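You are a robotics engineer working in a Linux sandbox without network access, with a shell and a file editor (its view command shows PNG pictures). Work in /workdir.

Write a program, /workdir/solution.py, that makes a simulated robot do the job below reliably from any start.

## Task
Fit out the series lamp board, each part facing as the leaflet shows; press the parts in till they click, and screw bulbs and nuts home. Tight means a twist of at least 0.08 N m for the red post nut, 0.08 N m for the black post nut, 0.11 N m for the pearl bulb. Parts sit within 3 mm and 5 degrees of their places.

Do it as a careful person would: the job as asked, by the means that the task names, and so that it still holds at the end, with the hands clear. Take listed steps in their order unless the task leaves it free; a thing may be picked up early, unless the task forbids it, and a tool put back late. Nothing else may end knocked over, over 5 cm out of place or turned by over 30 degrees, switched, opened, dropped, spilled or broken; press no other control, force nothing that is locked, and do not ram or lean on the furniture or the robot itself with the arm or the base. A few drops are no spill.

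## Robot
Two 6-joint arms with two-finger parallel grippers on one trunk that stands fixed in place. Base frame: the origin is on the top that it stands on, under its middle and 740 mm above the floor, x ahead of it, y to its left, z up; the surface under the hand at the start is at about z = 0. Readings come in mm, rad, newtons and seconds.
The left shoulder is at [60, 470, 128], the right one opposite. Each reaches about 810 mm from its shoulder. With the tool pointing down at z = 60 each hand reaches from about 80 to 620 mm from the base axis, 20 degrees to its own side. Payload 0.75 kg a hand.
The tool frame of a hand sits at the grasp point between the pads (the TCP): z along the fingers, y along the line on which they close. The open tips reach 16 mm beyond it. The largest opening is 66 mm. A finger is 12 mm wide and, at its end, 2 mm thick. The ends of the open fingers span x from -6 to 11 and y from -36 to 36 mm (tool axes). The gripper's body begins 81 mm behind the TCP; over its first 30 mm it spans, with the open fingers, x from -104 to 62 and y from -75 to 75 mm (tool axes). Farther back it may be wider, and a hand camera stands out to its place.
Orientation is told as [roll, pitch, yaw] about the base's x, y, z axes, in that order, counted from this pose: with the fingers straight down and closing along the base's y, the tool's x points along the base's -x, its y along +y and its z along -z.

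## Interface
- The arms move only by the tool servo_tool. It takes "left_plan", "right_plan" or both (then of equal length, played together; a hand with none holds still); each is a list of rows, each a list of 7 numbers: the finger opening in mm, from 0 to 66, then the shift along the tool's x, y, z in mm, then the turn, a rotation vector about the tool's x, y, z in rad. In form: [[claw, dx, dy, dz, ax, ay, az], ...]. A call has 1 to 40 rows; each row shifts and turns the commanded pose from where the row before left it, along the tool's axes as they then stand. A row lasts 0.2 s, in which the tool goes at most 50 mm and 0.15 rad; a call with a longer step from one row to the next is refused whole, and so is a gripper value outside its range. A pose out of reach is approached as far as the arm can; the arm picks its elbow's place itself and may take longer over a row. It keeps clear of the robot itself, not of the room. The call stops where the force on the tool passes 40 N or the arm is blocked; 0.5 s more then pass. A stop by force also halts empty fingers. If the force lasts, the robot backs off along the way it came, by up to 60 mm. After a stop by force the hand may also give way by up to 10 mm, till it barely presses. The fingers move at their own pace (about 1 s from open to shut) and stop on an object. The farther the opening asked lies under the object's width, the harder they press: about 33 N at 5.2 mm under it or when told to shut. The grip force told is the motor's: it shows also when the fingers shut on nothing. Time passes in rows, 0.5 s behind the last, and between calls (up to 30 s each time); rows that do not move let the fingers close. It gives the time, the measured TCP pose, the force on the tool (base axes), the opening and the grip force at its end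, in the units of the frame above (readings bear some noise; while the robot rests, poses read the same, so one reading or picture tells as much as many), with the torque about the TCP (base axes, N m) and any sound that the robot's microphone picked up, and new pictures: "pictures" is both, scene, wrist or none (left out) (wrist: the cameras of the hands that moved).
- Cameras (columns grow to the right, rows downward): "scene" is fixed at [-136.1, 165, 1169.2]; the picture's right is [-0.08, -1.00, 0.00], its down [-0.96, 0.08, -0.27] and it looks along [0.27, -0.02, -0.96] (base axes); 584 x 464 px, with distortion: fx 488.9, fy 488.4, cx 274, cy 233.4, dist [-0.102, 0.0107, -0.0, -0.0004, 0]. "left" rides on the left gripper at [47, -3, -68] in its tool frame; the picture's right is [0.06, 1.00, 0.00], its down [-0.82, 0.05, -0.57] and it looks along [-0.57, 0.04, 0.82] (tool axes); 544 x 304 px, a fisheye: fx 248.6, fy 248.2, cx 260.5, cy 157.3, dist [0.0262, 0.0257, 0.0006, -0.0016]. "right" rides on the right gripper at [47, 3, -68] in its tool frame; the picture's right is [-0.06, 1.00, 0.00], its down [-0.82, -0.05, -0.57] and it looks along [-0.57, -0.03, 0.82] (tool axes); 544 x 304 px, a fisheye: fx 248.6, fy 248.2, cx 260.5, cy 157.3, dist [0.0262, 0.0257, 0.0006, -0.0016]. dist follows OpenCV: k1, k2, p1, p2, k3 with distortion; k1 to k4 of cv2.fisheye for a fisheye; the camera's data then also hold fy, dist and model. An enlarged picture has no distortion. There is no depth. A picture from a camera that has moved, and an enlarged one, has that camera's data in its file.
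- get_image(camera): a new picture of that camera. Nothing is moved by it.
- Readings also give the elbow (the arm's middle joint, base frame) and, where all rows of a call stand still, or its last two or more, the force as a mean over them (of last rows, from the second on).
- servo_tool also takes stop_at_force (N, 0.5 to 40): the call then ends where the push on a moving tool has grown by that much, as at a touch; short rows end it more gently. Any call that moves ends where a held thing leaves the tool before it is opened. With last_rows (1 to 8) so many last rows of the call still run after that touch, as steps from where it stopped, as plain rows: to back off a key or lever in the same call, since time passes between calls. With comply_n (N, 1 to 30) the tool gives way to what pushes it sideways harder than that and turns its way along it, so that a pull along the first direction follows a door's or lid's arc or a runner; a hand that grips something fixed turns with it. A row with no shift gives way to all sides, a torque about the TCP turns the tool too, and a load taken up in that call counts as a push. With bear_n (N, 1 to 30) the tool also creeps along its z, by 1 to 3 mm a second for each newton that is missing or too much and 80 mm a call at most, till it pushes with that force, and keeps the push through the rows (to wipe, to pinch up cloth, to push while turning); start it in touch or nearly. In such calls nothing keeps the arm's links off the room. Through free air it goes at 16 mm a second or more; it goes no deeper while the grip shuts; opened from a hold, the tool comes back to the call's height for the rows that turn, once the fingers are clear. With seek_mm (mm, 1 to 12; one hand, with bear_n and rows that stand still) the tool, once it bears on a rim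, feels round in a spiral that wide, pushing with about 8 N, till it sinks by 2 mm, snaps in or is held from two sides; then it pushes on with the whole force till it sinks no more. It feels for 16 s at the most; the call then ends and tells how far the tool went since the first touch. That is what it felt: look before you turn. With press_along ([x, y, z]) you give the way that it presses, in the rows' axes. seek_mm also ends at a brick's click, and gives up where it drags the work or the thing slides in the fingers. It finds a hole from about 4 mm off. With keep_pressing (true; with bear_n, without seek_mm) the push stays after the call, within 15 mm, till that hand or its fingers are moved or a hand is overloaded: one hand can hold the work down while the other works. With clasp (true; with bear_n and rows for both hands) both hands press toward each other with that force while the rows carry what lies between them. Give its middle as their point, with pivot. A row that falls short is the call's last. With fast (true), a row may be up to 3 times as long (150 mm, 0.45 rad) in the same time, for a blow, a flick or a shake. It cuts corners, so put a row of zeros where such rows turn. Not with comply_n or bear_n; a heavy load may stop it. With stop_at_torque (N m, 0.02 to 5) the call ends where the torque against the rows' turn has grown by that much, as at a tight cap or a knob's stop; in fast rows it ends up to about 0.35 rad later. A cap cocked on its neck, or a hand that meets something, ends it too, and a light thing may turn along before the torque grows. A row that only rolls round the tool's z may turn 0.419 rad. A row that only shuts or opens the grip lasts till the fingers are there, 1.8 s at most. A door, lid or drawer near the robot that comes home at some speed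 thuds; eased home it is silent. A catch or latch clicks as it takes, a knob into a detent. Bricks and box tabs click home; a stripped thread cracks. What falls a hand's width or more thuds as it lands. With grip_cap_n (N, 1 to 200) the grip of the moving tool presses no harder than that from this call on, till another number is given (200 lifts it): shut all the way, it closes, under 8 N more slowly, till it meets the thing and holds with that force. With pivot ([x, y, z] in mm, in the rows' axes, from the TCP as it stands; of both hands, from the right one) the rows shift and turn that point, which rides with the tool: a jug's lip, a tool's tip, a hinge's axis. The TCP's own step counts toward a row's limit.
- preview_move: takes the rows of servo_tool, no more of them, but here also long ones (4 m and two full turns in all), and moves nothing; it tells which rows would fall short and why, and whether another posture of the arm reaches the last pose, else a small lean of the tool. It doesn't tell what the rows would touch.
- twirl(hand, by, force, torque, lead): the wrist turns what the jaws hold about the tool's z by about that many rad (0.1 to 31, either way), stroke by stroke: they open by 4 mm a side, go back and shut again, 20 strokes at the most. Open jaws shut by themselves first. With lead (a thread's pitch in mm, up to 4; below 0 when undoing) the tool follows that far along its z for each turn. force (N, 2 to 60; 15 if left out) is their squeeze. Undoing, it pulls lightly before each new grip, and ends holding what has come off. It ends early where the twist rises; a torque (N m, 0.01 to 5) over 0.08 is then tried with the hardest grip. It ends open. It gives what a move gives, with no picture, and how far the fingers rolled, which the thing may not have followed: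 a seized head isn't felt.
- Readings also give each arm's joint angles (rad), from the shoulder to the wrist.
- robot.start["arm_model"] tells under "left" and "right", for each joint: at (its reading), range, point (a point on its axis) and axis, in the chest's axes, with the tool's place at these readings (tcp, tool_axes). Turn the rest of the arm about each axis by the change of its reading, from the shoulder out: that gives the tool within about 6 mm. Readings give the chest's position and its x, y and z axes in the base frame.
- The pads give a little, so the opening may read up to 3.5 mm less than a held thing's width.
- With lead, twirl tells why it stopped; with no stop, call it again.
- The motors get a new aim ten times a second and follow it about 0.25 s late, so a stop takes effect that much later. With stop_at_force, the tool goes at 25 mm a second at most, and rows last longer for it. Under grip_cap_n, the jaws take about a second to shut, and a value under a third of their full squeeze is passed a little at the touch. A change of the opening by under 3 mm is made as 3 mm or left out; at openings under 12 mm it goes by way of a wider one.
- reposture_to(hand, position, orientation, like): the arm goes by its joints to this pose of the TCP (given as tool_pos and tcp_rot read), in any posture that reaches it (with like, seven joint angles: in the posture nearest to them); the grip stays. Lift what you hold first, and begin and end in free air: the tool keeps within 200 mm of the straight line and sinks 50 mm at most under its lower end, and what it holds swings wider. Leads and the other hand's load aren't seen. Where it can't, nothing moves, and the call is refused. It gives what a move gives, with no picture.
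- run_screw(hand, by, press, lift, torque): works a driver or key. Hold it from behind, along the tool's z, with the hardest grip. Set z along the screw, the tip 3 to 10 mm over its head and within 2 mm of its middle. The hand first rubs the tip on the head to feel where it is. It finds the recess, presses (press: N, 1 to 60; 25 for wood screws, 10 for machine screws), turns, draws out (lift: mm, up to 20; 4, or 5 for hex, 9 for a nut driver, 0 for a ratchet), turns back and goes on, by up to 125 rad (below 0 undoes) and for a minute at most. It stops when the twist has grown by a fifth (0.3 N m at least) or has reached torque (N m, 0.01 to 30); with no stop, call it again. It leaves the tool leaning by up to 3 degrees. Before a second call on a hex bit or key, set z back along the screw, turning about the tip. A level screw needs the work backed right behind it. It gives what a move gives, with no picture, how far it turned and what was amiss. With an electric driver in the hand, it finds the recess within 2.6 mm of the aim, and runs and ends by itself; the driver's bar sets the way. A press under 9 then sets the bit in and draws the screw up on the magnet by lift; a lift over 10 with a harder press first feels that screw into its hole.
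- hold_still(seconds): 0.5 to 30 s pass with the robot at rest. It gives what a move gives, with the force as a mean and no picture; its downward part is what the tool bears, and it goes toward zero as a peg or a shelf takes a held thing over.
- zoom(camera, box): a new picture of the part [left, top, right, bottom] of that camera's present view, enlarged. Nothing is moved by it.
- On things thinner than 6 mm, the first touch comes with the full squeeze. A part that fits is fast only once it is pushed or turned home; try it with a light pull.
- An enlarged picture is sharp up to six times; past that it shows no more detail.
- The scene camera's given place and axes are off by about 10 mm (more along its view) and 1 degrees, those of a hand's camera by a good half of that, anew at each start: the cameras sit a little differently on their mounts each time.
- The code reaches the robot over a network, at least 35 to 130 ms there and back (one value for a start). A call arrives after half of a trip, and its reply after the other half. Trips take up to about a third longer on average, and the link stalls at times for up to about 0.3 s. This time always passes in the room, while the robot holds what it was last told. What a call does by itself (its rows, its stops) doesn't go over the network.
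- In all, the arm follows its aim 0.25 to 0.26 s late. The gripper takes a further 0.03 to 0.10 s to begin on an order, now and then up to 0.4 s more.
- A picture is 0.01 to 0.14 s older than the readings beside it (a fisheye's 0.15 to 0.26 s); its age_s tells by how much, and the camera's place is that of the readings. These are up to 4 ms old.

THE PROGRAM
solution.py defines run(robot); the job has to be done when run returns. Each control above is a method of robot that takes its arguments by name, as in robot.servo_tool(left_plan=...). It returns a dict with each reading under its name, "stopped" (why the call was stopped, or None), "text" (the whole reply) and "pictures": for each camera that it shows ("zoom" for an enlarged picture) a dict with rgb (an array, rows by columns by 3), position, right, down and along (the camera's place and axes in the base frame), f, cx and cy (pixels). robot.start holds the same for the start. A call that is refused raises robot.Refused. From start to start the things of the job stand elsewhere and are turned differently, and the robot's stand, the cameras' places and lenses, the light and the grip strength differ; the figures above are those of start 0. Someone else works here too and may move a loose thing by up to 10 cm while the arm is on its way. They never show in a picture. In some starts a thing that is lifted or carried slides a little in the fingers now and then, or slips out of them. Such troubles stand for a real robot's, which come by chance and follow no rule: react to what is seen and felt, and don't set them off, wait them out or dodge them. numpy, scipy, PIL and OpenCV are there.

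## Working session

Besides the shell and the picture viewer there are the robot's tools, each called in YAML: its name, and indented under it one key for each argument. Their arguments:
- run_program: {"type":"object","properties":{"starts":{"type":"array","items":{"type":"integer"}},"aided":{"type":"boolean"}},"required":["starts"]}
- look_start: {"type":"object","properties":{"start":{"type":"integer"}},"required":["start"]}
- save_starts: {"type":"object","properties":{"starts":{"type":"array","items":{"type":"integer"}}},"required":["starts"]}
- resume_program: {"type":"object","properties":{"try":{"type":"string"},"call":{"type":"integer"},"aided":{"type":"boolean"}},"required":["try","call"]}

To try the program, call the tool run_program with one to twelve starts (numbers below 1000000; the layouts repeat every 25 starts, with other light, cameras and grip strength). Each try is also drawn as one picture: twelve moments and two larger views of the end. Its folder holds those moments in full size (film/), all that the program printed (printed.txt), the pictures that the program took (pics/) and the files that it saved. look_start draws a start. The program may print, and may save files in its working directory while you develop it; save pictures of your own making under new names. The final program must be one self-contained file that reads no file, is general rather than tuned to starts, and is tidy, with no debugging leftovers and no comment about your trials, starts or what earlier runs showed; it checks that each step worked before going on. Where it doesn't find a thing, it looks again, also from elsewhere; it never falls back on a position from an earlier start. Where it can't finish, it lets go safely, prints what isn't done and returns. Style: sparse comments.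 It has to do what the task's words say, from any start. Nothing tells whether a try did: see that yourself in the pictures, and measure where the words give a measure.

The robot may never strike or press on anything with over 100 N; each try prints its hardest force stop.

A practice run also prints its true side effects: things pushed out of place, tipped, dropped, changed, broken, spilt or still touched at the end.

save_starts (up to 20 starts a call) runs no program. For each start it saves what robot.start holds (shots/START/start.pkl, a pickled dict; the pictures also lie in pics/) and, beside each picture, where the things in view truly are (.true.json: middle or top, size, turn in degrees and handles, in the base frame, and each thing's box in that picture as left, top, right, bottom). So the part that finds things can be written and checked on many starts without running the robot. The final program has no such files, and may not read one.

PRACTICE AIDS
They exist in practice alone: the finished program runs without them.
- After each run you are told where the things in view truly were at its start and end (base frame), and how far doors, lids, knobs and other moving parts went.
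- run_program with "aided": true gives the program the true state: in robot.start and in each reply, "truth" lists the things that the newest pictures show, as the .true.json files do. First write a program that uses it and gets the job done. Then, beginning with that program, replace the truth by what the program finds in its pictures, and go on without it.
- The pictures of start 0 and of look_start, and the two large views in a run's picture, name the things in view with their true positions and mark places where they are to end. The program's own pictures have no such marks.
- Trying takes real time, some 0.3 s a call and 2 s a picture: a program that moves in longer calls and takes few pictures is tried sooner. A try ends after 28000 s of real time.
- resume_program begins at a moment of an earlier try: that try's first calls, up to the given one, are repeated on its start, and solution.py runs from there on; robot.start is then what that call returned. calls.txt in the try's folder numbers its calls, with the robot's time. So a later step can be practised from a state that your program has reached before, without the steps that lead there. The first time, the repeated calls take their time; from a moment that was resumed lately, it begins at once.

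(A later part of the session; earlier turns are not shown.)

```bash
cd /workdir && ls && wc -l src/*.py && cat mk.sh && cat dev/strip.py && ls runs | tail -20
```

```text
__pycache__
dev
final.py
mk.sh
pics
res.sh
runs
shots
solution.py
src
src_bak6
src_bak7
src_bak8
src_bak9
src_ctx1
start0
truthlist.py
    82 src/a_head.py
   113 src/b_shapes.py
   244 src/c_view.py
   191 src/d_models.py
    40 src/e_kin.py
    68 src/f_calib.py
   285 src/g_arm.py
    90 src/h_room.py
   251 src/i_detect.py
   285 src/j_plan.py
   295 src/k_job.py
   482 src/l_work.py
  2426 total
#!/bin/bash
cat src/[a-y]_*.py dev/hooks.py "$@" > solution.py; python3 -m py_compile solution.py && wc -l solution.py
"""src/*.py -> final.py without the development calls"""
import ast,glob,re,sys
s=''.join(open(f).read() for f in sorted(glob.glob('/workdir/src/[a-y]_*.py')))
def devcall(v): return isinstance(v,ast.Call) and isinstance(v.func,ast.Name) and (v.func.id.startswith('dbg') or v.func.id in('keep','track'))
drop=set()
for node in ast.walk(ast.parse(s)):
    if isinstance(node,(ast.Expr,ast.Assign)) and devcall(node.value): drop|=set(range(node.lineno,node.end_lineno+1))
s=''.join(l for i,l in enumerate(s.splitlines(True),1) if i not in drop)
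def sub(a,b):
    global s
    assert s.count(a)==1,(s.count(a),a); s=s.replace(a,b)
sub('''        try:
            self.take(self.robot.reposture_to(hand=self.name, position=position, orientation=orientation, like=like))
        except self.robot.Refused as refusal:
''','''        with suppress(self.robot.Refused):
            self.take(self.robot.reposture_to(hand=self.name, position=position, orientation=orientation, like=like))
''')
sub('''            try:
                step()
            except (Setback, self.robot.Refused, ValueError, cv2.error) as setback:
''','''            with suppress(Setback, self.robot.Refused, ValueError, cv2.error):
                step()
''')
sub(' and dbg_wanted(self, kind, place)','')
sub('        first = fit.score\n','')
sub('''                arm.bear(force)
                self.height_at(site)
''','''                arm.bear(force)
''')
sub('        reply = self.call(self.still(rows), bear_n','        self.call(self.still(rows), bear_n')
s=s.rstrip('\n')+'\n'
ast.parse(s)
assert not re.search(r'dbg|\bkeep\(|\btrack\(|\bsaid\(|\bdeg\(',s)
open('/workdir/final.py','w').write(s)
print(len(s.splitlines()),'lines; long:',[(i,len(l)) for i,l in enumerate(s.splitlines(),1) if len(l)>120])
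033_start34
033_start35
033_start36
033_start37
033_start38
033_start39
033_start9
034_start38
035_start40
035_start41
035_start43
035_start44
035_start50
035_start51
035_start52
035_start53
035_start54
035_start55
035_start56
035_start57
```

```bash
cd /workdir && cat src/l_work.py | sed -n 1,420p
```

```text
# ---------------------------------------------------------------- the job

# How a part may have slid along the fingers and tilted between them.
SLIPS = ((0, 0), (5, 0), (5, 0.17), (5, -0.17), (0, 0.17), (0, -0.17), (10, 0), (-10, 0))


class Load:
    """A part in a hand, with its pose H in the tool's axes."""

    def __init__(self, kind, route, H):
        self.kind, self.route, self.H = kind, route, H
        self.arm, self.grasp = route.arm, route.grasp
        self.width, self.tries, self.origin, self.place = self.arm.opening, 0, self.T, None
        self.shape = kind.whole if route.purpose == "rescue" else kind.shape

    @property
    def T(self):
        return self.arm.tool @ self.H

    @property
    def points(self):
        return apply(self.H, self.kind.whole.points[::8])

    @property
    def aim(self):
        """The point of the tool that has to be placed, and the turn that may remain."""
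        return self.H[:3, 3], min(0.018, 1.2 / self.kind.size[0])

    @property
    def slid(self):
        off = self.grasp.T @ self.H
        return off[2, 3] < -3 or norm(off[:2, 3]) > 4 or tilt_of(off) > 0.07

    @property
    def lost(self):
        return self.arm.opening < self.width - max(5.0, 0.2 * self.width)


class Fitter(Scout):
    """Picks the parts up and fits them to the board."""

    def __init__(self, robot):
        super().__init__(robot)
        self.undone = {}

    # ---- choosing

    def offers(self, things, place):
        """The ways to bring one of the things nearer to its place, each with that thing; the best come first."""
        room = self.room
        things = [thing for thing in things if not thing.standing] or things
        if things[0].standing:
            endings = room.endings(things[0].kind, place)
            if not endings:
                return
            offers = [(thing, route) for thing in things for route in room.direct_routes(thing, endings)[:6]]
            offers.sort(key=lambda offer: offer[1].cost)
            while offers and offers[0][1].cost < endings[0].cost + 110:
                yield offers.pop(0)
            for thing in things:
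                offers += [(thing, route) for route in room.relay_routes(thing, endings)[:6]]
                offers.sort(key=lambda offer: offer[1].cost + 60 * (offer[1].purpose == "relay"))
                while offers:
                    yield offers.pop(0)
        for thing in things:
            yield from ((thing, route) for route in room.rescue_routes(thing))

    def choose(self, kind, place):
        """The part to take next for a place, and the way to carry it."""
        room = self.room
        for turned in (0.0, 0.9, -0.9):
            if not any(thing.kind is kind for thing in room.things):
                self.survey([kind], turned)
        left = sum((kind, spot) not in room.fitted for spot in kind.places)
        things = sorted((thing for thing in room.things if thing.kind is kind), key=lambda thing: -thing.quality)[:left]
        if not things:
            raise Defeat("it is nowhere to be seen")
        for thing, route in self.offers(things, place):
            arm, T = route.arm, thing.T @ route.grasp.T
            near_self = gap(apply(T, hand_points(route.grasp.opening)), room.own_blocks(), 32.0) < 32
            self.make_way(arm)
            if not near_self or arm.can_go(shift(z=160) @ T, arm.raised(T, 50), T):
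                dbg("  route", arm.name, route.purpose, route.goal[:2, 3], route.cost, "lean", route.grasp.lean,
                    "w", route.grasp.width, "d", route.grasp.depth, "at", thing.T[:2, 3], yaw_of(thing.T) * 57.3,
                    "end tilt", np.degrees(np.arccos(min(route.goal[2, 2], 1))), tilt_of(route.goal @ route.grasp.T))
                return thing, route
        room.things = [thing for thing in room.things if thing.kind is not kind]
        raise Setback("there is no way to bring it to its place")

    # ---- picking up

    def recognise(self, arm, thing):
        """Looks from above whether a thing is still about where it was, and what stands round it."""
        view = arm.look(around(thing.middle, 40 + thing.kind.size.max() / 2))
        seen = identify(view, arm.camera, levels(view, arm.camera), self.fixed_shapes(arm), [(thing.kind, thing.T)], 16)
        n = keep("part", view, kind=thing.kind.name, cam=arm.camera, P=thing.T, T=seen and seen.fit.T, op=arm.opening,
                 mount=arm.calibration.mount(), board=self.room.board, leaflet=self.room.leaflet)
        dbg("    part", n, *((seen.quality, seen.fit.score, deg(untwist(inv(thing.T) @ seen.T))) if seen else ()))
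        glaring = seen and thing.kind.hue == "dark" and seen.fit.score > 0.42
        if not (seen and (seen.quality > 0.3 or glaring) and abs(seen.T[2, 3]) < 10):
            self.room.things.remove(thing)
            self.note_things(arm, view)
            self.search(thing.middle, (400.0,))
            raise Setback("it isn't where it was")
        thing.T, thing.quality = levelled(seen.T, 0.0), 1.0
        self.note_things(arm, view)
        return levelled(seen.T)

    def home_in(self, thing, route):
        """Brings the open hand just over a thing; gives its pose as the hand sees it from there."""
        room, arm, grasp, kind = self.room, route.arm, route.grasp, thing.kind
        P, usual = thing.T, route.purpose != "rescue"
        over = apply(P, kind.whole.points)[:, 2].max() - apply(P @ grasp.T, TIP)[2]
        arm.claw = grasp.opening
        if usual:
            length = np.ptp(apply(inv(grasp.T), kind.corners)[:, 0])
            self.travel(arm, arm.raised(P @ grasp.T, over + 40 + 0.3 * length) @ shift(x=max(0.0, length / 2 - 20)))
            P = self.recognise(arm, thing)
            cost = room.rate(arm, thing.T @ grasp.T, grasp.opening, room.blocks(thing), room.own_blocks(), least=1.0)
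            if cost == np.inf:
                raise Setback("it needs another grasp")
            arm.move(arm.raised(P @ grasp.T, over + 10), rest=2)
            shape, spread = kind.shape, [2, 2, 3, 0.005, 0.005, 0.04 if kind.period else 0.001]
        else:
            self.travel(arm, arm.raised(P @ grasp.T, over + 14))
            shape, spread = kind.whole, [3, 3, 3, 0.03, 0.03, 0.03]
        view = arm.look(apply(P, kind.middle + (kind.corners - kind.middle) * (1.15 if usual else 1.5)))
        fit = find_pose(view, shape, inv(arm.camera) @ P, np.array(spread), (0.04 if usual else 0.08) * view.f[0],
                        self.fixed_shapes(arm), None if kind is BULB else "table", kind.middle)
        n = keep("near", view, kind=kind.name, cam=arm.camera, P=P, T=fit.T, op=arm.opening, mount=arm.calibration.mount())
        dbg("    near", n, fit.score, deg(untwist(inv(P) @ arm.camera @ fit.T)))
        if fit.score < (0.3 if usual else 0.22):
            raise Setback("it has been moved")
        seen = arm.camera @ fit.T
        return levelled(seen) if usual else shift(*apply(seen, kind.middle) - thing.middle) @ P

    def pick(self, thing, route):
        arm, grasp, kind = route.arm, route.grasp, thing.kind
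        P = self.home_in(thing, route)
        for rise in (0.0, 2.5):
            T = shift(z=rise) @ P @ grasp.T
            arm.move(T, 12.0)
            if norm(arm.settle(T, 0.9, 1.2, 3)) > 6:
                raise Setback("the hand doesn't get down to it")
            H = inv(arm.tool) @ P
            arm.grip(0)
            dbg("    grip", arm.opening, grasp.width, arm.reply[arm.name + "_grasp_force"])
            excess = arm.opening - grasp.width
            if -4 - 0.25 * max(grasp.depth, 8) < excess < (11 if route.purpose == "rescue" else 1.2):
                break
            arm.grip(max(grasp.opening, arm.opening + 8))
            if rise or not 0 < excess < 12:
                raise Setback("the fingers didn't close on it squarely")
        H[1, 3] -= (H @ grasp.T)[1, 3]
        self.room.things.remove(thing)
        self.load = Load(kind, route, H)

    def fetch(self, kind, place):
        """Picks up a part; a grasp that fails is liked less, and a fallen part that eludes it is doubted."""
        room, (thing, route) = self.room, self.choose(kind, place)
        try:
            self.pick(thing, route)
        except Setback:
            route.grasp.cost += 20
            if route.purpose == "rescue":
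                room.shunned.append(thing.T @ route.grasp.T)
                room.things.remove(thing)
                if len(room.shunned) % 3:
                    self.hints.append(thing)
                else:
                    self.mistaken.append(thing.middle)
                self.search(thing.middle)
            raise

    # ---- carrying

    def carry(self, goal):
        """Takes the load to a pose; tells whether it can be seen how it lies in the fingers."""
        load = self.load
        load.tries += 1
        self.travel(load.arm, goal @ inv(load.H))
        return self.sight_load()

    def sight_load(self):
        load, arm, kind = self.load, self.load.arm, self.load.kind
        if load.lost:
            raise Setback("it has slipped out")
        view, mount = arm.look(apply(load.T, kind.corners * 1.25)), arm.calibration.mount()
        pinch, others, yaw = pose(TIP - 5 * UP), self.fixed_shapes(arm), 0.04 if kind.period else 0.001
        about, prior = (inv(load.H) @ pinch)[:3, 3], inv(mount) @ load.H
        fit = find_pose(view, load.shape, prior, np.array([1.5, 1.5, 1.5, 0.007, 0.007, yaw]), 0.04 * view.f[0],
                        others, None, about)
        first = fit.score
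        for k, (slide, tilt) in enumerate(SLIPS):
            if k == 0 or fit.score < 0.5:
                guess = inv(mount) @ pinch @ twist([0, 0, slide, 0, tilt, 0]) @ inv(pinch) @ load.H
                other = find_pose(view, load.shape, guess, np.array([2.5, 2.5, 3, 0.04, 0.04, yaw]), 0.07 * view.f[0],
                                  others, None, about)
                fit = other if other.score > fit.score + 0.04 else fit
        n = keep("held", view, kind=kind.name, cam=arm.camera, H=load.H, T=fit.T, op=arm.opening, mount=mount,
                 board=self.room.board, fitted=[(k.name, p) for k, p in self.room.fitted])
        dbg("    held", n, first, fit.score, deg(untwist(inv(pinch) @ mount @ fit.T @ inv(load.H) @ pinch)))
        if fit.score > 0.3:
            load.H = mount @ fit.T
        return fit.score > 0.3

    def release(self, play=10.0):
        load, arm = self.load, self.load.arm
        if arm.claw < load.width:
            arm.relax()
            arm.grip(load.width + play)

    def let_go(self, play=10.0):
        arm = self.load.arm
        self.release(play)
        self.load = None
        arm.move(arm.raised(arm.tool, 40), 15.0)

    def put_down(self, goal):
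        load, arm, kind = self.load, self.load.arm, self.load.kind
        self.carry(shift(z=25) @ goal)
        T = goal @ inv(load.H)
        if stoop(T) == np.inf or arm.stretch(T) > FULL_STRETCH:
            T = goal @ load.grasp.T
        T = shift(z=-kind.lowest(T @ load.H)) @ T
        arm.move(shift(z=9) @ T, 8.0)
        arm.lower(shift(z=1) @ T, 9, apply(load.H, kind.middle))
        P = load.T
        dbg("    down", P[:3, 3], kind.lowest(P), np.degrees(np.arccos(min(P[2, 2], 1))))
        dbg_look(arm)
        self.let_go(24)
        dbg_look(arm)
        if load.route.purpose == "rescue":
            self.search(apply(P, kind.middle), (215.0, 400.0))
        else:
            self.room.things.append(Thing(kind, levelled(P, 0.0)))

    def put_aside(self):
        """Stands the load on the nearest free spot that suits the hand, or else where it was taken from."""
        room, load, arm = self.room, self.load, self.load.arm
        blocks, own, opening = room.blocks(), room.own_blocks(), min(66, round(load.width) + 10)
        for spot in room.free_spots(Thing(load.kind, load.T), [arm])[:80]:
            goals = [load.kind.lying(turn(UP * yaw) @ load.route.goal[:3, :3], *spot, 0) for yaw in HOURS]
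            goals = [Q for Q in goals if gap(apply(Q, load.kind.shape.points[::6]), blocks + own, 15.0) >= 15]
            costs = [room.rate(arm, Q @ inv(load.H), opening, blocks, own, -9, 8) for Q in goals]
            if min(costs, default=np.inf) < 40:
                return self.put_down(goals[np.argmin(costs)])
        self.put_down(load.origin)

    # ---- fitting

    def local_board(self, arm):
        """The board's pose as this hand sees it from where it is."""
        room = self.room
        fit, about = self.sight_board(arm, 16, [4, 4, 4, 0.015, 0.015, 0.02])
        if fit.score < (0.5 if self.load.tries == 1 else 0.33):
            self.follow_board()
            raise Setback("the board isn't where it was")
        seen = arm.camera @ fit.T
        drift = untwist(inv(room.board @ pose(about)) @ seen @ pose(about))
        if norm(drift[:2]) > 2.5 or abs(drift[5]) > 0.012:
            room.board = room.board @ pose(about) @ flat(*drift[[0, 1, 5]]) @ pose(-about)
        return seen

    def offer(self, place):
        """Brings the load just over its place; gives the place's pose as the hand sees it."""
        load, arm, kind = self.load, self.load.arm, self.load.kind
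        cost, goal = self.room.rate_place(arm, kind, place, inv(load.grasp.T), load.grasp.width)
        if cost == np.inf:
            load.tries = np.inf
            raise Setback("this grasp doesn't suit its place any more")
        local = flat(*place, yaw_of(inv(self.room.board) @ goal))
        if not self.carry(self.room.board @ local @ shift(z=kind.entry + 18)):
            raise Setback("it can't be seen how it lies in the fingers")
        load.place = local
        site = self.local_board(arm) @ local
        T = site @ shift(z=kind.entry + kind.hover) @ inv(load.H)
        arm.move(shift(z=7) @ T, 8.0)
        arm.lower(T, 0, *load.aim)
        arm.settle(T, 0.7, 2.5, 3, *load.aim)
        dbg("    offered", deg(untwist(inv(site) @ load.T)))
        return site

    def height_at(self, site):
        dbg("      at", deg(untwist(inv(site) @ self.load.T)))
        return (inv(site) @ self.load.T)[2, 3]

    def has_entered(self, site):
        return self.load.arm.clicked or self.height_at(site) < (self.load.kind.entry + self.load.kind.rest) / 2

    def back_off(self, site, why):
        load = self.load
        load.arm.move(shift(z=load.kind.entry + 18 - self.height_at(site)) @ load.arm.tool, 8.0)
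        raise Setback(why)

    def sink(self, site, force):
        """Lets the load down into its place, feeling round where it stands on the rim."""
        load, arm, kind = self.load, self.load.arm, self.load.kind
        arm.clicked = False
        arm.lower(site @ shift(z=kind.entry) @ inv(load.H), kind.entry - kind.rest, *load.aim)
        for options in ({}, {"seek_mm": 3}):
            if not self.has_entered(site):
                arm.bear(force, **options)
        if not self.has_entered(site):
            self.back_off(site, "it doesn't go in")

    def review(self, site, anew=False):
        """Looks how the load stands in its place, and takes a square hold of it if it has slid."""
        load, arm = self.load, self.load.arm
        arm.relax()
        self.sight_load()
        seen = inv(site) @ load.T
        if arm.clicked:
            return
        if not self.has_entered(site) or tilt_of(seen) > 0.2:
            self.back_off(site, "it doesn't go in")
        if load.slid or anew:
            P = site @ flat(0, 0, yaw_of(seen) if load.kind.round else 0, seen[2, 3])
            arm.grip(load.grasp.width + 9)
            arm.move(P @ load.grasp.T, 5.0)
            arm.settle(P @ load.grasp.T, 1.0, 1.5, 3)
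            load.H = inv(arm.tool) @ P
            arm.grip(0)
            dbg("      REGRIP", arm.opening)
            if load.lost:
                raise Setback("it has slipped out")

    def press(self, site):
        """Presses the load in till it has clicked, and stays in when the fingers open."""
        load, arm, kind = self.load, self.load.arm, self.load.kind
        self.sink(site, 8)
        for attempt, force in enumerate((24, 30, 30)):
            if not arm.clicked and (attempt or load.slid or kind.round):
                self.review(site, attempt > 1)
                askew = yaw_of(inv(site) @ load.T)
                if kind.round and abs(askew) > 0.02 and not arm.clicked:
                    arm.spin(askew, rest=1)
            if not arm.clicked:
                arm.bear(force)
                self.height_at(site)
            if arm.clicked:
                self.release()
                if arm.clicked:
                    return True
                dbg("      POPPED")
                arm.grip(0)
        arm.relax()
        if not arm.clicked:
            self.back_off(site, "it doesn't click")
        return True

    def screw(self, site):
        """Turns the load home in strokes, slowly toward the end of its thread; tells whether it got tight."""
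        load, arm, kind = self.load, self.load.arm, self.load.kind
        pitch, turns, tight = kind.thread
        self.sink(site, 5)
        if load.slid:
            self.review(site)
        arm.bear(5)
        arm.relax()
        end, T, trim = self.height_at(site) - pitch * turns, arm.tool, np.zeros(3)
        left, stalls, proof = 2 * np.pi * turns, 0, 0.0
        dbg("      ENGAGED", yaw_of(load.T) * 57.3, "board", yaw_of(site @ inv(load.place)) * 57.3)
        while left > -4 * np.pi and stalls < 14:
            start, quick, halted = arm.roll, left > 1.9, False
            angle = min(2.85 - start, left - 1.5 if quick else 0.95)
            if angle > 0.3:
                step, limit = (0.41, 0.25) if quick else (0.1, 1.25 * tight)
                reply = arm.spin(angle, step, shift(*trim) @ T, pitch, stop_at_torque=limit)
                rolled = arm.roll - start
                left -= rolled
                T = shift(z=-pitch * rolled / (2 * np.pi)) @ T
                halted = bool(reply["stopped"]) or load.lost or (left < 0 and norm(arm.miss(T)[0][:2]) > 3.5)
                dbg("      turned", rolled, "left", left, (T - arm.tool)[:3, 3], arm.opening, reply[arm.name + "_ft_torque"][2], said(reply))
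            stalls += halted
            if halted and arm.roll < 2.6 and (left < 1.0 or stalls > 2) and not load.lost:
                start = arm.roll
                sure = self.snug(tight) * (1.0 if left < 1.0 else 0.5)
                proof = proof + sure if sure else 0.0
                if proof >= 1:
                    return True
                left -= arm.roll - start
            if halted or arm.roll > 2.4:
                arm.grip(load.grasp.width + 9)
                if halted and left < 1.0:
                    fit, _ = self.sight_board(arm, 16, [4, 4, 4, 0.015, 0.015, 0.02])
                    site = arm.camera @ fit.T @ load.place if fit.score > 0.45 else site
                T = site @ shift(z=max(end + pitch * left / (2 * np.pi), kind.seat)) @ load.grasp.T
                arm.spin(-2.85 - arm.roll, T=shift(*trim) @ T)
                miss, _ = arm.miss(T)
                trim += 0.6 * np.clip(miss, -4, 4)
                dbg("      back", miss)
                with suppress(Setback):
                    arm.settle(rolled_like(T, arm.tool), 2.0 if left > 1.9 else 1.3, 2.5, 3, TIP, 0.06)
                arm.grip(0)
                dbg("      shut", arm.opening, arm.miss(T)[0])
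        return False

    def snug(self, tight):
        """Gives the load a last bit of a turn; tells from 0 to 1 how sure it is to be tight.

        It is sure where the load resists hard, or where the fingers slip after a lasting twist.
        """
        arm, twists, lasting = self.load.arm, [0.0] * 3, 0.0
        while len(twists) < 19 and arm.roll < 2.97:
            arm.spin(0.03, rest=2)
            twists.append(-arm.read[:3, 2] @ arm.reading("ft_torque") - ROLL_FRICTION)
            dbg("      snug", twists[-1])
            lasting = max(lasting, np.mean(twists[-4:]))
            if np.mean(twists[-2:]) > tight + 0.1 or twists[-1] > 0.28:
                return 1.0
            if lasting > tight + 0.03 and np.mean(twists[-2:]) < lasting - 0.045:
                return 1.0
        return 0.5 * (lasting > tight + 0.03)

    def advance(self, kind, place):
        """Takes the next step toward having a part of this kind in its place."""
        load = self.load
        if load is None:
            self.fetch(kind, place)
```

```bash
cd /workdir && cat src/l_work.py | sed -n 420,490p; cat src/j_plan.py
```

```text
            self.fetch(kind, place)
        elif load.lost:
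            dbg("  LOST at", load.T[:3, 3], self.robot.n)
            dbg_look(load.arm)
            self.load = None
            self.search(load.T[:3, 3])
        elif load.tries >= 3:
            load.grasp.cost += 25
            self.put_aside()
        elif load.route.purpose != "fit":
            self.put_down(load.route.goal)
        else:
            home = (self.screw if kind.thread else self.press)(self.offer(place))
            self.room.add_fitted(kind, place)
            if not home:
                self.undone[kind, place] = "it doesn't get tight"
            self.let_go()

    def persist(self, step, done, tries):
        """Repeats a step, whatever goes wrong in it, till its aim is reached; tells whether it is."""
        for _ in range(tries):
            if done():
                break
            try:
                step()
            except (Setback, self.robot.Refused, ValueError, cv2.error) as setback:
                dbg("  SETBACK", setback, dbg_trace(setback))
        return done()

    def fit_part(self, kind, place):
        self.sought, self.hints, self.mistaken, self.room.shunned = kind, [], [], []
        self.undone.pop((kind, place), None)
        try:
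            if kind is COVER and any(other in STEPS[0] for other, _ in self.undone):
                raise Defeat("a module is missing under it")
            if not self.persist(lambda: self.advance(kind, place), lambda: (kind, place) in self.room.fitted, 40):
                raise Defeat("it fails again and again")
        except Defeat as defeat:
            dbg("  DEFEAT", defeat)
            self.undone[kind, place] = str(defeat)
        self.persist(self.put_aside, lambda: not self.load or self.load.lost, 3)
        self.load = None

    def fit_all(self):
        """Fits the parts in the leaflet's order; those that fail get a second turn at the end."""
        for kind, place in 2 * [(kind, place) for kind in KINDS for place in kind.places]:
            if (kind, place) not in self.room.fitted and dbg_wanted(self, kind, place):
                self.fit_part(kind, place)

    def work(self):
        if self.persist(self.get_bearings, lambda: self.has_bearings, 3):
            dbg_checkpoint(self, "survey")
            self.persist(lambda: self.survey(KINDS), lambda: not self.lacking(KINDS), 2)
            self.fit_all()
        else:
            print("Nothing is done: the board is nowhere to be seen.")
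        self.persist(lambda: self.make_way(None), lambda: self.working is None, 3)
        for (kind, place), why in self.undone.items():
            print(f"Not done: the {kind.name} at {place} on the board: {why}.")


def run(robot):
    Fitter(robot).work()
# ---------------------------------------------------------------- choosing grasps and ways

HOURS = np.arange(12) * np.pi / 6
CROSSINGS = ((100, 0), (100, 70), (125, 0), (150, 0), (150, 70), (150, 150), (200, 0), (200, 150), (270, 150))


class Grasp:
    """The tool's pose T in a part's axes, leaning about the line on which the fingers close."""

    def __init__(self, T, width, depth, lean, cost, play=16):
        self.T, self.width, self.depth, self.lean, self.cost = T, width, depth, lean, cost
        self.opening = min(66.0, round(width + play))


def leaning(lean):
    return turn((0, lean, 0)) @ DOWN_AXES


@lru_cache
def grasps_of(kind):
    """The grasps from above of an upright part."""
    grasps = []
    for turned, width, height, depth in kind.grips:
        for lean in (0, 0.2, -0.2, 0.4, -0.4):
            rise = 0.0 if kind is BULB else max(0.0, depth * (np.cos(lean) - 1) + 5 * abs(np.sin(lean)))
            T = flat(0, 0, turned, height + rise) @ pose(rot=leaning(lean))
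            T = T @ shift(0 if kind.thread else -2, 0, depth - TIP[2])
            grasps.append(Grasp(T, width, depth, lean, 60 * abs(lean) + 1.2 * max(depth - 14, 0)))
    return grasps


def pinches(thing, outward):
    """The nearly level lines on which the fingers may close on a thing as it lies: point, direction and width."""
    kind, rot = thing.kind, thing.T[:3, :3]
    _, width, height, _ = kind.grips[0]
    point, side = apply(thing.T, UP * height), np.cross(UP, rot[:, 2])
    if not kind.round:
        lines = [(point, rot @ (-np.sin(turned), np.cos(turned), 0), width) for turned, width, _, _ in kind.grips]
    elif norm(side) < 0.2:
        lines = [(point, turn(UP * k * np.pi / 8) @ np.cross(UP, outward), width) for k in range(16)]
    else:
        swings = (0, 0.3, -0.3, 0.6, -0.6) if kind is BULB else (0,)
        lines = [(point, s * turn(UP * swing) @ unit(side), width) for swing in swings for s in (1, -1)]
    lines += [(thing.middle, s * rot[:, 2], kind.size[2]) for s in (1, -1) if kind is not BULB]
    return [line for line in lines if abs(line[1][2]) < 0.45]


def grasps_as_it_lies(thing, outward):
    depth, grasps = thing.kind.grips[0][3], []
    for point, line, width in pinches(thing, outward):
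        x, tips = unit(np.cross(line, UP)), hand_points(round(width + 8))
        slack = 3.0 if thing.kind.round else np.clip(np.ptp(apply(thing.T, thing.kind.corners) @ x) / 2 - 11, 3, 25)
        for slide, lean in product((0, slack, -slack), np.arange(-9, 10) * 0.1):
            T = pose(point + slide * x, np.c_[x, line, np.cross(x, line)] @ leaning(lean))
            T = T @ shift(-2, 0, depth - TIP[2])
            rise = max(0.0, thing.floor + 2 - apply(T, tips[tips[:, 2] > 0])[:, 2].min())
            if rise < 5:
                G = inv(thing.T) @ shift(z=rise) @ T
                cost = 30 * lean ** 2 + 4 * rise + 60 * abs(line[2]) + 25 * bool(slide)
                grasps += [Grasp(G, width, depth, lean, cost, 20), Grasp(G, width, depth, lean, cost + 25, 9)]
    return grasps


def ways_down(thing, grasp):
    """The turns in which a thing so held may be let go, each with its cost: upright, halfway there, or as it lay."""
    kind, up = thing.kind, grasp.T[2, :3]
    ways = [(0 if thing.standing else 550, thing.T[:3, :3])]
    if abs(up[1]) < 0.6 and not thing.standing:
        erect = np.arctan2(up[0], -up[2])
        leans = [(120 * abs(share), erect + share * kind.tipping) for share in np.linspace(-0.6, 0.6, 9)]
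        if thing.T[2, 2] < -0.6:
            leans += [(200 + 600 * more, erect + s * (1.3 + more)) for s in (1, -1) for more in np.arange(9) * 0.05]
        for cost, lean in leans:
            if abs(wrap(lean)) < (0.95 if cost < 200 else 1.15):
                rot = turn((np.arcsin(up[1]), 0, 0)) @ leaning(lean) @ grasp.T[:3, :3].T
                ways.append((cost + 30 * wrap(lean) ** 2 + 100 * abs(up[1]), rot))
    return ways


class Route:
    """One carry: an arm, its grasp, and the part's pose at the end; its purpose is to fit, relay or rescue the part."""

    def __init__(self, cost, arm, grasp, goal, purpose):
        self.cost, self.arm, self.grasp, self.goal, self.purpose = cost, arm, grasp, goal, purpose


class Room:
    """What is known to stand where."""

    def __init__(self, arms):
        self.arms = arms
        self.board = self.leaflet = None
        self.things, self.fitted, self.shunned = [], [], []
        self.solids = board_solids()
        self.shape = Shape(self.solids, 2.0, bears=True)

    def add_fitted(self, kind, place):
        self.fitted.append((kind, place))
        self.solids += [s.moved(flat(*place, 0, kind.seat)) for s in kind.shape.solids]
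        self.shape = Shape(self.solids, 2.0, bears=True)

    def blocks(self, without=None):
        """All obstacles but the robot itself; the board's body comes first."""
        blocks = [] if self.board is None else blocks_of(self.solids, self.board)
        if self.leaflet is not None:
            blocks += [Block(self.leaflet @ twist([0, 0, 0, 0, np.pi / 6, 0]) @ shift(z=150), (4, 214, 152)),
                       Block(self.leaflet @ shift(100, 0, 40), (80, 214, 40))]
        return blocks + [thing.block() for thing in self.things if thing is not without]

    def is_table(self, p):
        """Whether a point lies over the open table."""
        x, y, _ = (np.inf,) * 3 if self.leaflet is None else apply(inv(self.leaflet), p)
        return x < -22 or abs(y) > 215

    @property
    def mast(self):
        return np.mean([arm.shoulder for arm in self.arms], 0) - (60, 0, 0)

    def own_blocks(self):
        feet = [post(arm.shoulder, radius, height) for arm in self.arms for radius, height in ((100, 70), (60, 170))]
        return feet + [post(self.mast, 52, 70), post(self.mast, 28, 900)]

    def rate(self, arm, T, opening, blocks, own, ground=0.0, least=3.0, ample=14.0):
        """The cost of standing at T: infinite where the arm can't, or where the hand would touch something."""
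        stretch = arm.stretch(T)
        if stretch > FULL_STRETCH - 2:
            return np.inf
        points = apply(T, hand_points(opening))
        if points[:, 2].min() < ground + 0.5:
            return np.inf
        clear = gap(points, blocks, ample)
        if clear < least:
            return np.inf
        q = arm.calibration.joints(T)
        margin = np.minimum(q - JOINT_RANGE[:, 0], JOINT_RANGE[:, 1] - q).min()
        clear_of_self = gap(points, own, 26.0)
        if margin < 0.16 or q[4] < 0.25 or clear_of_self < 4:
            return np.inf
        if clear_of_self < 26 or arm.near_foot(T):
            clear_of_self = min([clear_of_self] + [foot_gap(arm, arm.raised(T, h)) - 13 for h in (0, 35)])
        if clear_of_self < (4 if least > 0 else -5):
            return np.inf
        return (60 * (1 - clear / ample) ** 2 + 0.15 * (26 - clear_of_self) ** 2 + 0.025 * max(stretch - 560, 0) ** 2
                + 1.5 * abs(q[5]))

    def rate_place(self, arm, kind, place, H, width):
        """The cost of holding a part at its place, with its pose H in the tool's axes, and that pose of the part."""
        own, blocks = self.own_blocks(), self.blocks()[1:]
        best = (np.inf, None)
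        for yaw in np.arange(0, 6.28, kind.period or np.pi / 8):
            S = self.board @ flat(*place, yaw, kind.seat)
            T = S @ inv(H)
            excess = arm.stretch(shift(z=kind.entry - kind.seat) @ T) - FULL_STRETCH
            if excess < (20 if kind.thread else 1):
                T = arm.within_reach(T, FULL_STRETCH - 3) if kind.thread else T
                cost = self.rate(arm, T, min(width + 8, 66.0), blocks, own, TOP, 0.3, 5.0)
                best = min(best, (cost + max(excess + 12, 0) + 11 * max(excess, 0), S), key=lambda entry: entry[0])
        return best

    def endings(self, kind, place):
        """The routes that end at a place of the board, cheapest first, without their beginnings."""
        routes, known = [], {}
        for arm in self.arms:
            for grasp in grasps_of(kind):
                if kind.thread and grasp.lean:
                    continue
                key = (arm, grasp.depth if kind.thread else grasp)
                if key not in known:
                    known[key] = grasp, self.rate_place(arm, kind, place, inv(grasp.T), grasp.width)
                first, (cost, S) = known[key]
                if cost < np.inf:
                    routes.append(Route(cost + grasp.cost, arm, grasp, S @ first.T @ inv(grasp.T), "fit"))
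        return sorted(routes, key=lambda route: route.cost)

    def direct_routes(self, thing, endings):
        blocks, own, routes = self.blocks(thing), self.own_blocks(), []
        for end in endings:
            T = thing.T @ end.grasp.T
            cost = self.rate(end.arm, T, end.grasp.opening, blocks, own)
            if cost < np.inf:
                spin = abs(end.arm.joints(T)[5] - end.arm.joints(end.goal @ end.grasp.T)[5])
                routes.append(Route(cost + end.cost + spin, end.arm, end.grasp, end.goal, "fit"))
        return sorted(routes, key=lambda route: route.cost)

    def free_spots(self, thing, arms):
        """Empty spots of the table, the handiest for all the given arms first."""
        x, y = np.meshgrid(np.arange(0, 480, 20.0), np.arange(-500, 501, 20.0))
        spots = np.c_[x.ravel(), y.ravel(), np.full(x.size, 8.0)]
        clear = np.min([block.distance(spots) for block in self.blocks(thing) + self.own_blocks()], 0)
        clear -= thing.kind.size[:2].min() / 2
        reach = np.array([np.linalg.norm(spots[:, :2] - arm.shoulder[:2], axis=1) for arm in arms])
        cost = (np.maximum(reach.max(0) - 540, 0) + np.maximum(260 - reach.min(0), 0) + 1.5 * np.maximum(55 - clear, 0)
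                + 0.03 * np.linalg.norm(spots[:, :2] - thing.T[:2, 3], axis=1))
        return [spots[k, :2] for k in np.argsort(cost) if clear[k] > 18 and reach[:, k].max() < 680]

    def relay_routes(self, thing, endings):
        """Routes that stand the thing on the table, where one of the endings can take it up."""
        kind, blocks, own = thing.kind, self.blocks(thing), self.own_blocks()
        beginnings = [(self.rate(arm, thing.T @ grasp.T, grasp.opening, blocks, own) + grasp.cost, arm, grasp)
                      for arm in self.arms for grasp in grasps_of(kind)]
        beginnings = sorted((b for b in beginnings if b[0] < np.inf), key=lambda b: b[0])
        routes = []
        for first in self.arms:
            for second in self.arms:
                begins = [b for b in beginnings if b[1] is first][:14]
                ends = [end for end in endings if end.arm is second][:16]
                if not begins or not ends:
                    continue
                for k, spot in enumerate(self.free_spots(thing, (first, second))[:60]):
                    if k >= 8 and min((r.cost for r in routes), default=np.inf) < begins[0][0] + ends[0].cost + 20 + k:
                        break
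                    for yaw in HOURS:
                        Q = flat(*spot, yaw)
                        if gap(apply(Q, kind.shape.points[::6]), blocks + own, 15.0) < 15:
                            continue
                        a, grasp = self.cheapest(first, Q, [(b[0], b[2]) for b in begins], blocks, own)
                        if a < np.inf:
                            b, _ = self.cheapest(second, Q, [(end.cost, end.grasp) for end in ends], blocks, own)
                            if b < np.inf:
                                routes.append(Route(a + b, first, grasp, Q, "relay"))
        return sorted(routes, key=lambda route: route.cost)

    def rescue_routes(self, thing):
        """Routes that take a thing up, however it lies, and set it down on a roomy spot, upright if that can be."""
        kind, blocks, own, floor = thing.kind, self.blocks(thing), self.own_blocks(), thing.floor
        plans, routes = [], []
        for arm in self.arms:
            for grasp in grasps_as_it_lies(thing, unit((thing.middle - arm.shoulder) * (1, 1, 0))):
                T = thing.T @ grasp.T
                cost = grasp.cost + stoop(T)
                cost += 60 * sum(norm((inv(T) @ other)[:3, :3] - np.eye(3)) < 0.4 for other in self.shunned)
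                if cost < np.inf:
                    cost += self.rate(arm, T, grasp.opening, blocks[bool(floor):], own, floor - 1, -1.5, 8.0)
                for more, rot in ways_down(thing, grasp) if cost < np.inf else ():
                    plans.append((cost + more + stoop(kind.lying(rot, 0, 0, 0) @ grasp.T), arm, grasp, rot))
        spots = {arm: self.free_spots(thing, [arm])[:60:3] for arm in self.arms}
        plans = sorted((plan for plan in plans if plan[0] < np.inf), key=lambda plan: plan[0])
        for cost, arm, grasp, rot in plans[:40]:
            goals = (kind.lying(turn(UP * yaw) @ rot, *spot, 0) for spot in spots[arm] for yaw in HOURS)
            for Q in goals:
                more = self.rate(arm, Q @ grasp.T, min(66.0, grasp.opening + 8), blocks, own, -3, 8.0)
                if more < 12 and gap(apply(Q, kind.whole.points[::6]), blocks + own, 20.0) >= 20:
                    routes.append(Route(cost + more, arm, grasp, Q, "rescue"))
                    break
            if len(routes) >= 8:
                break
        return sorted(routes, key=lambda route: route.cost)

    def cheapest(self, arm, P, offers, blocks, own):
        """The least of the offers (cost, grasp), sorted by cost, with the cost of that grasp at P added."""
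        best = (np.inf, None)
        for cost, grasp in offers:
            if cost >= best[0]:
                break
            total = cost + self.rate(arm, P @ grasp.T, grasp.opening, blocks, own, least=8.0)
            best = min(best, (total, grasp), key=lambda entry: entry[0])
        return best

    def crossing(self, arm, goal, load=None):
        """Joint angles that lead up, across and down to `goal`; `load` holds points of what is carried."""
        points = hand_points(max(round(arm.opening), round(arm.claw)))
        points = points if load is None else np.r_[points, load]
        blocks, start, best = self.blocks(), arm.tool, (-np.inf, None)
        own = self.own_blocks()
        pace = 1.0 if load is None else 0.55
        for floor, draw in CROSSINGS:
            lifted = [arm.raised(T, max(0, floor - apply(T, points)[:, 2].min())) for T in (start, goal)]
            a, b = (arm.joints(T) for T in lifted)
            middle = arm.calibration.tool((a + b) / 2)
            inward = -draw * unit((middle[:3, 3] - arm.shoulder) * (1, 1, 0))
            bulge = arm.joints(shift(*inward) @ middle) - (a + b) / 2
            n = int(max(np.abs(b - a).max() / 0.125, np.abs(b - a)[:3].sum() / (0.1 * pace))) + 2
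            steps = np.cumsum(np.r_[0.5, np.ones(n - 2), 0.5]) / (n - 1)
            across = [a + t * (b - a) + np.sin(np.pi * t) * bulge * (draw > 0) for t in steps]
            swept = [apply(arm.calibration.tool(q), points) for q in across]
            ends = min(gap(swept[0], own, 24.0), gap(swept[-1], own, 24.0))
            clear = min(min(gap(p, blocks, 24.0), gap(p, own, 24.0) - ends + 24, p[:, 2].min() - 58) for p in swept)
            if clear > best[0]:
                best = (clear, arm.line(lifted[0], 40 * pace) + across + arm.line(goal, 20.0, lifted[1]))
            if clear >= 20:
                break
        dbg("      crossing", floor, draw, best[0], len(best[1]))
        return best[1]
```

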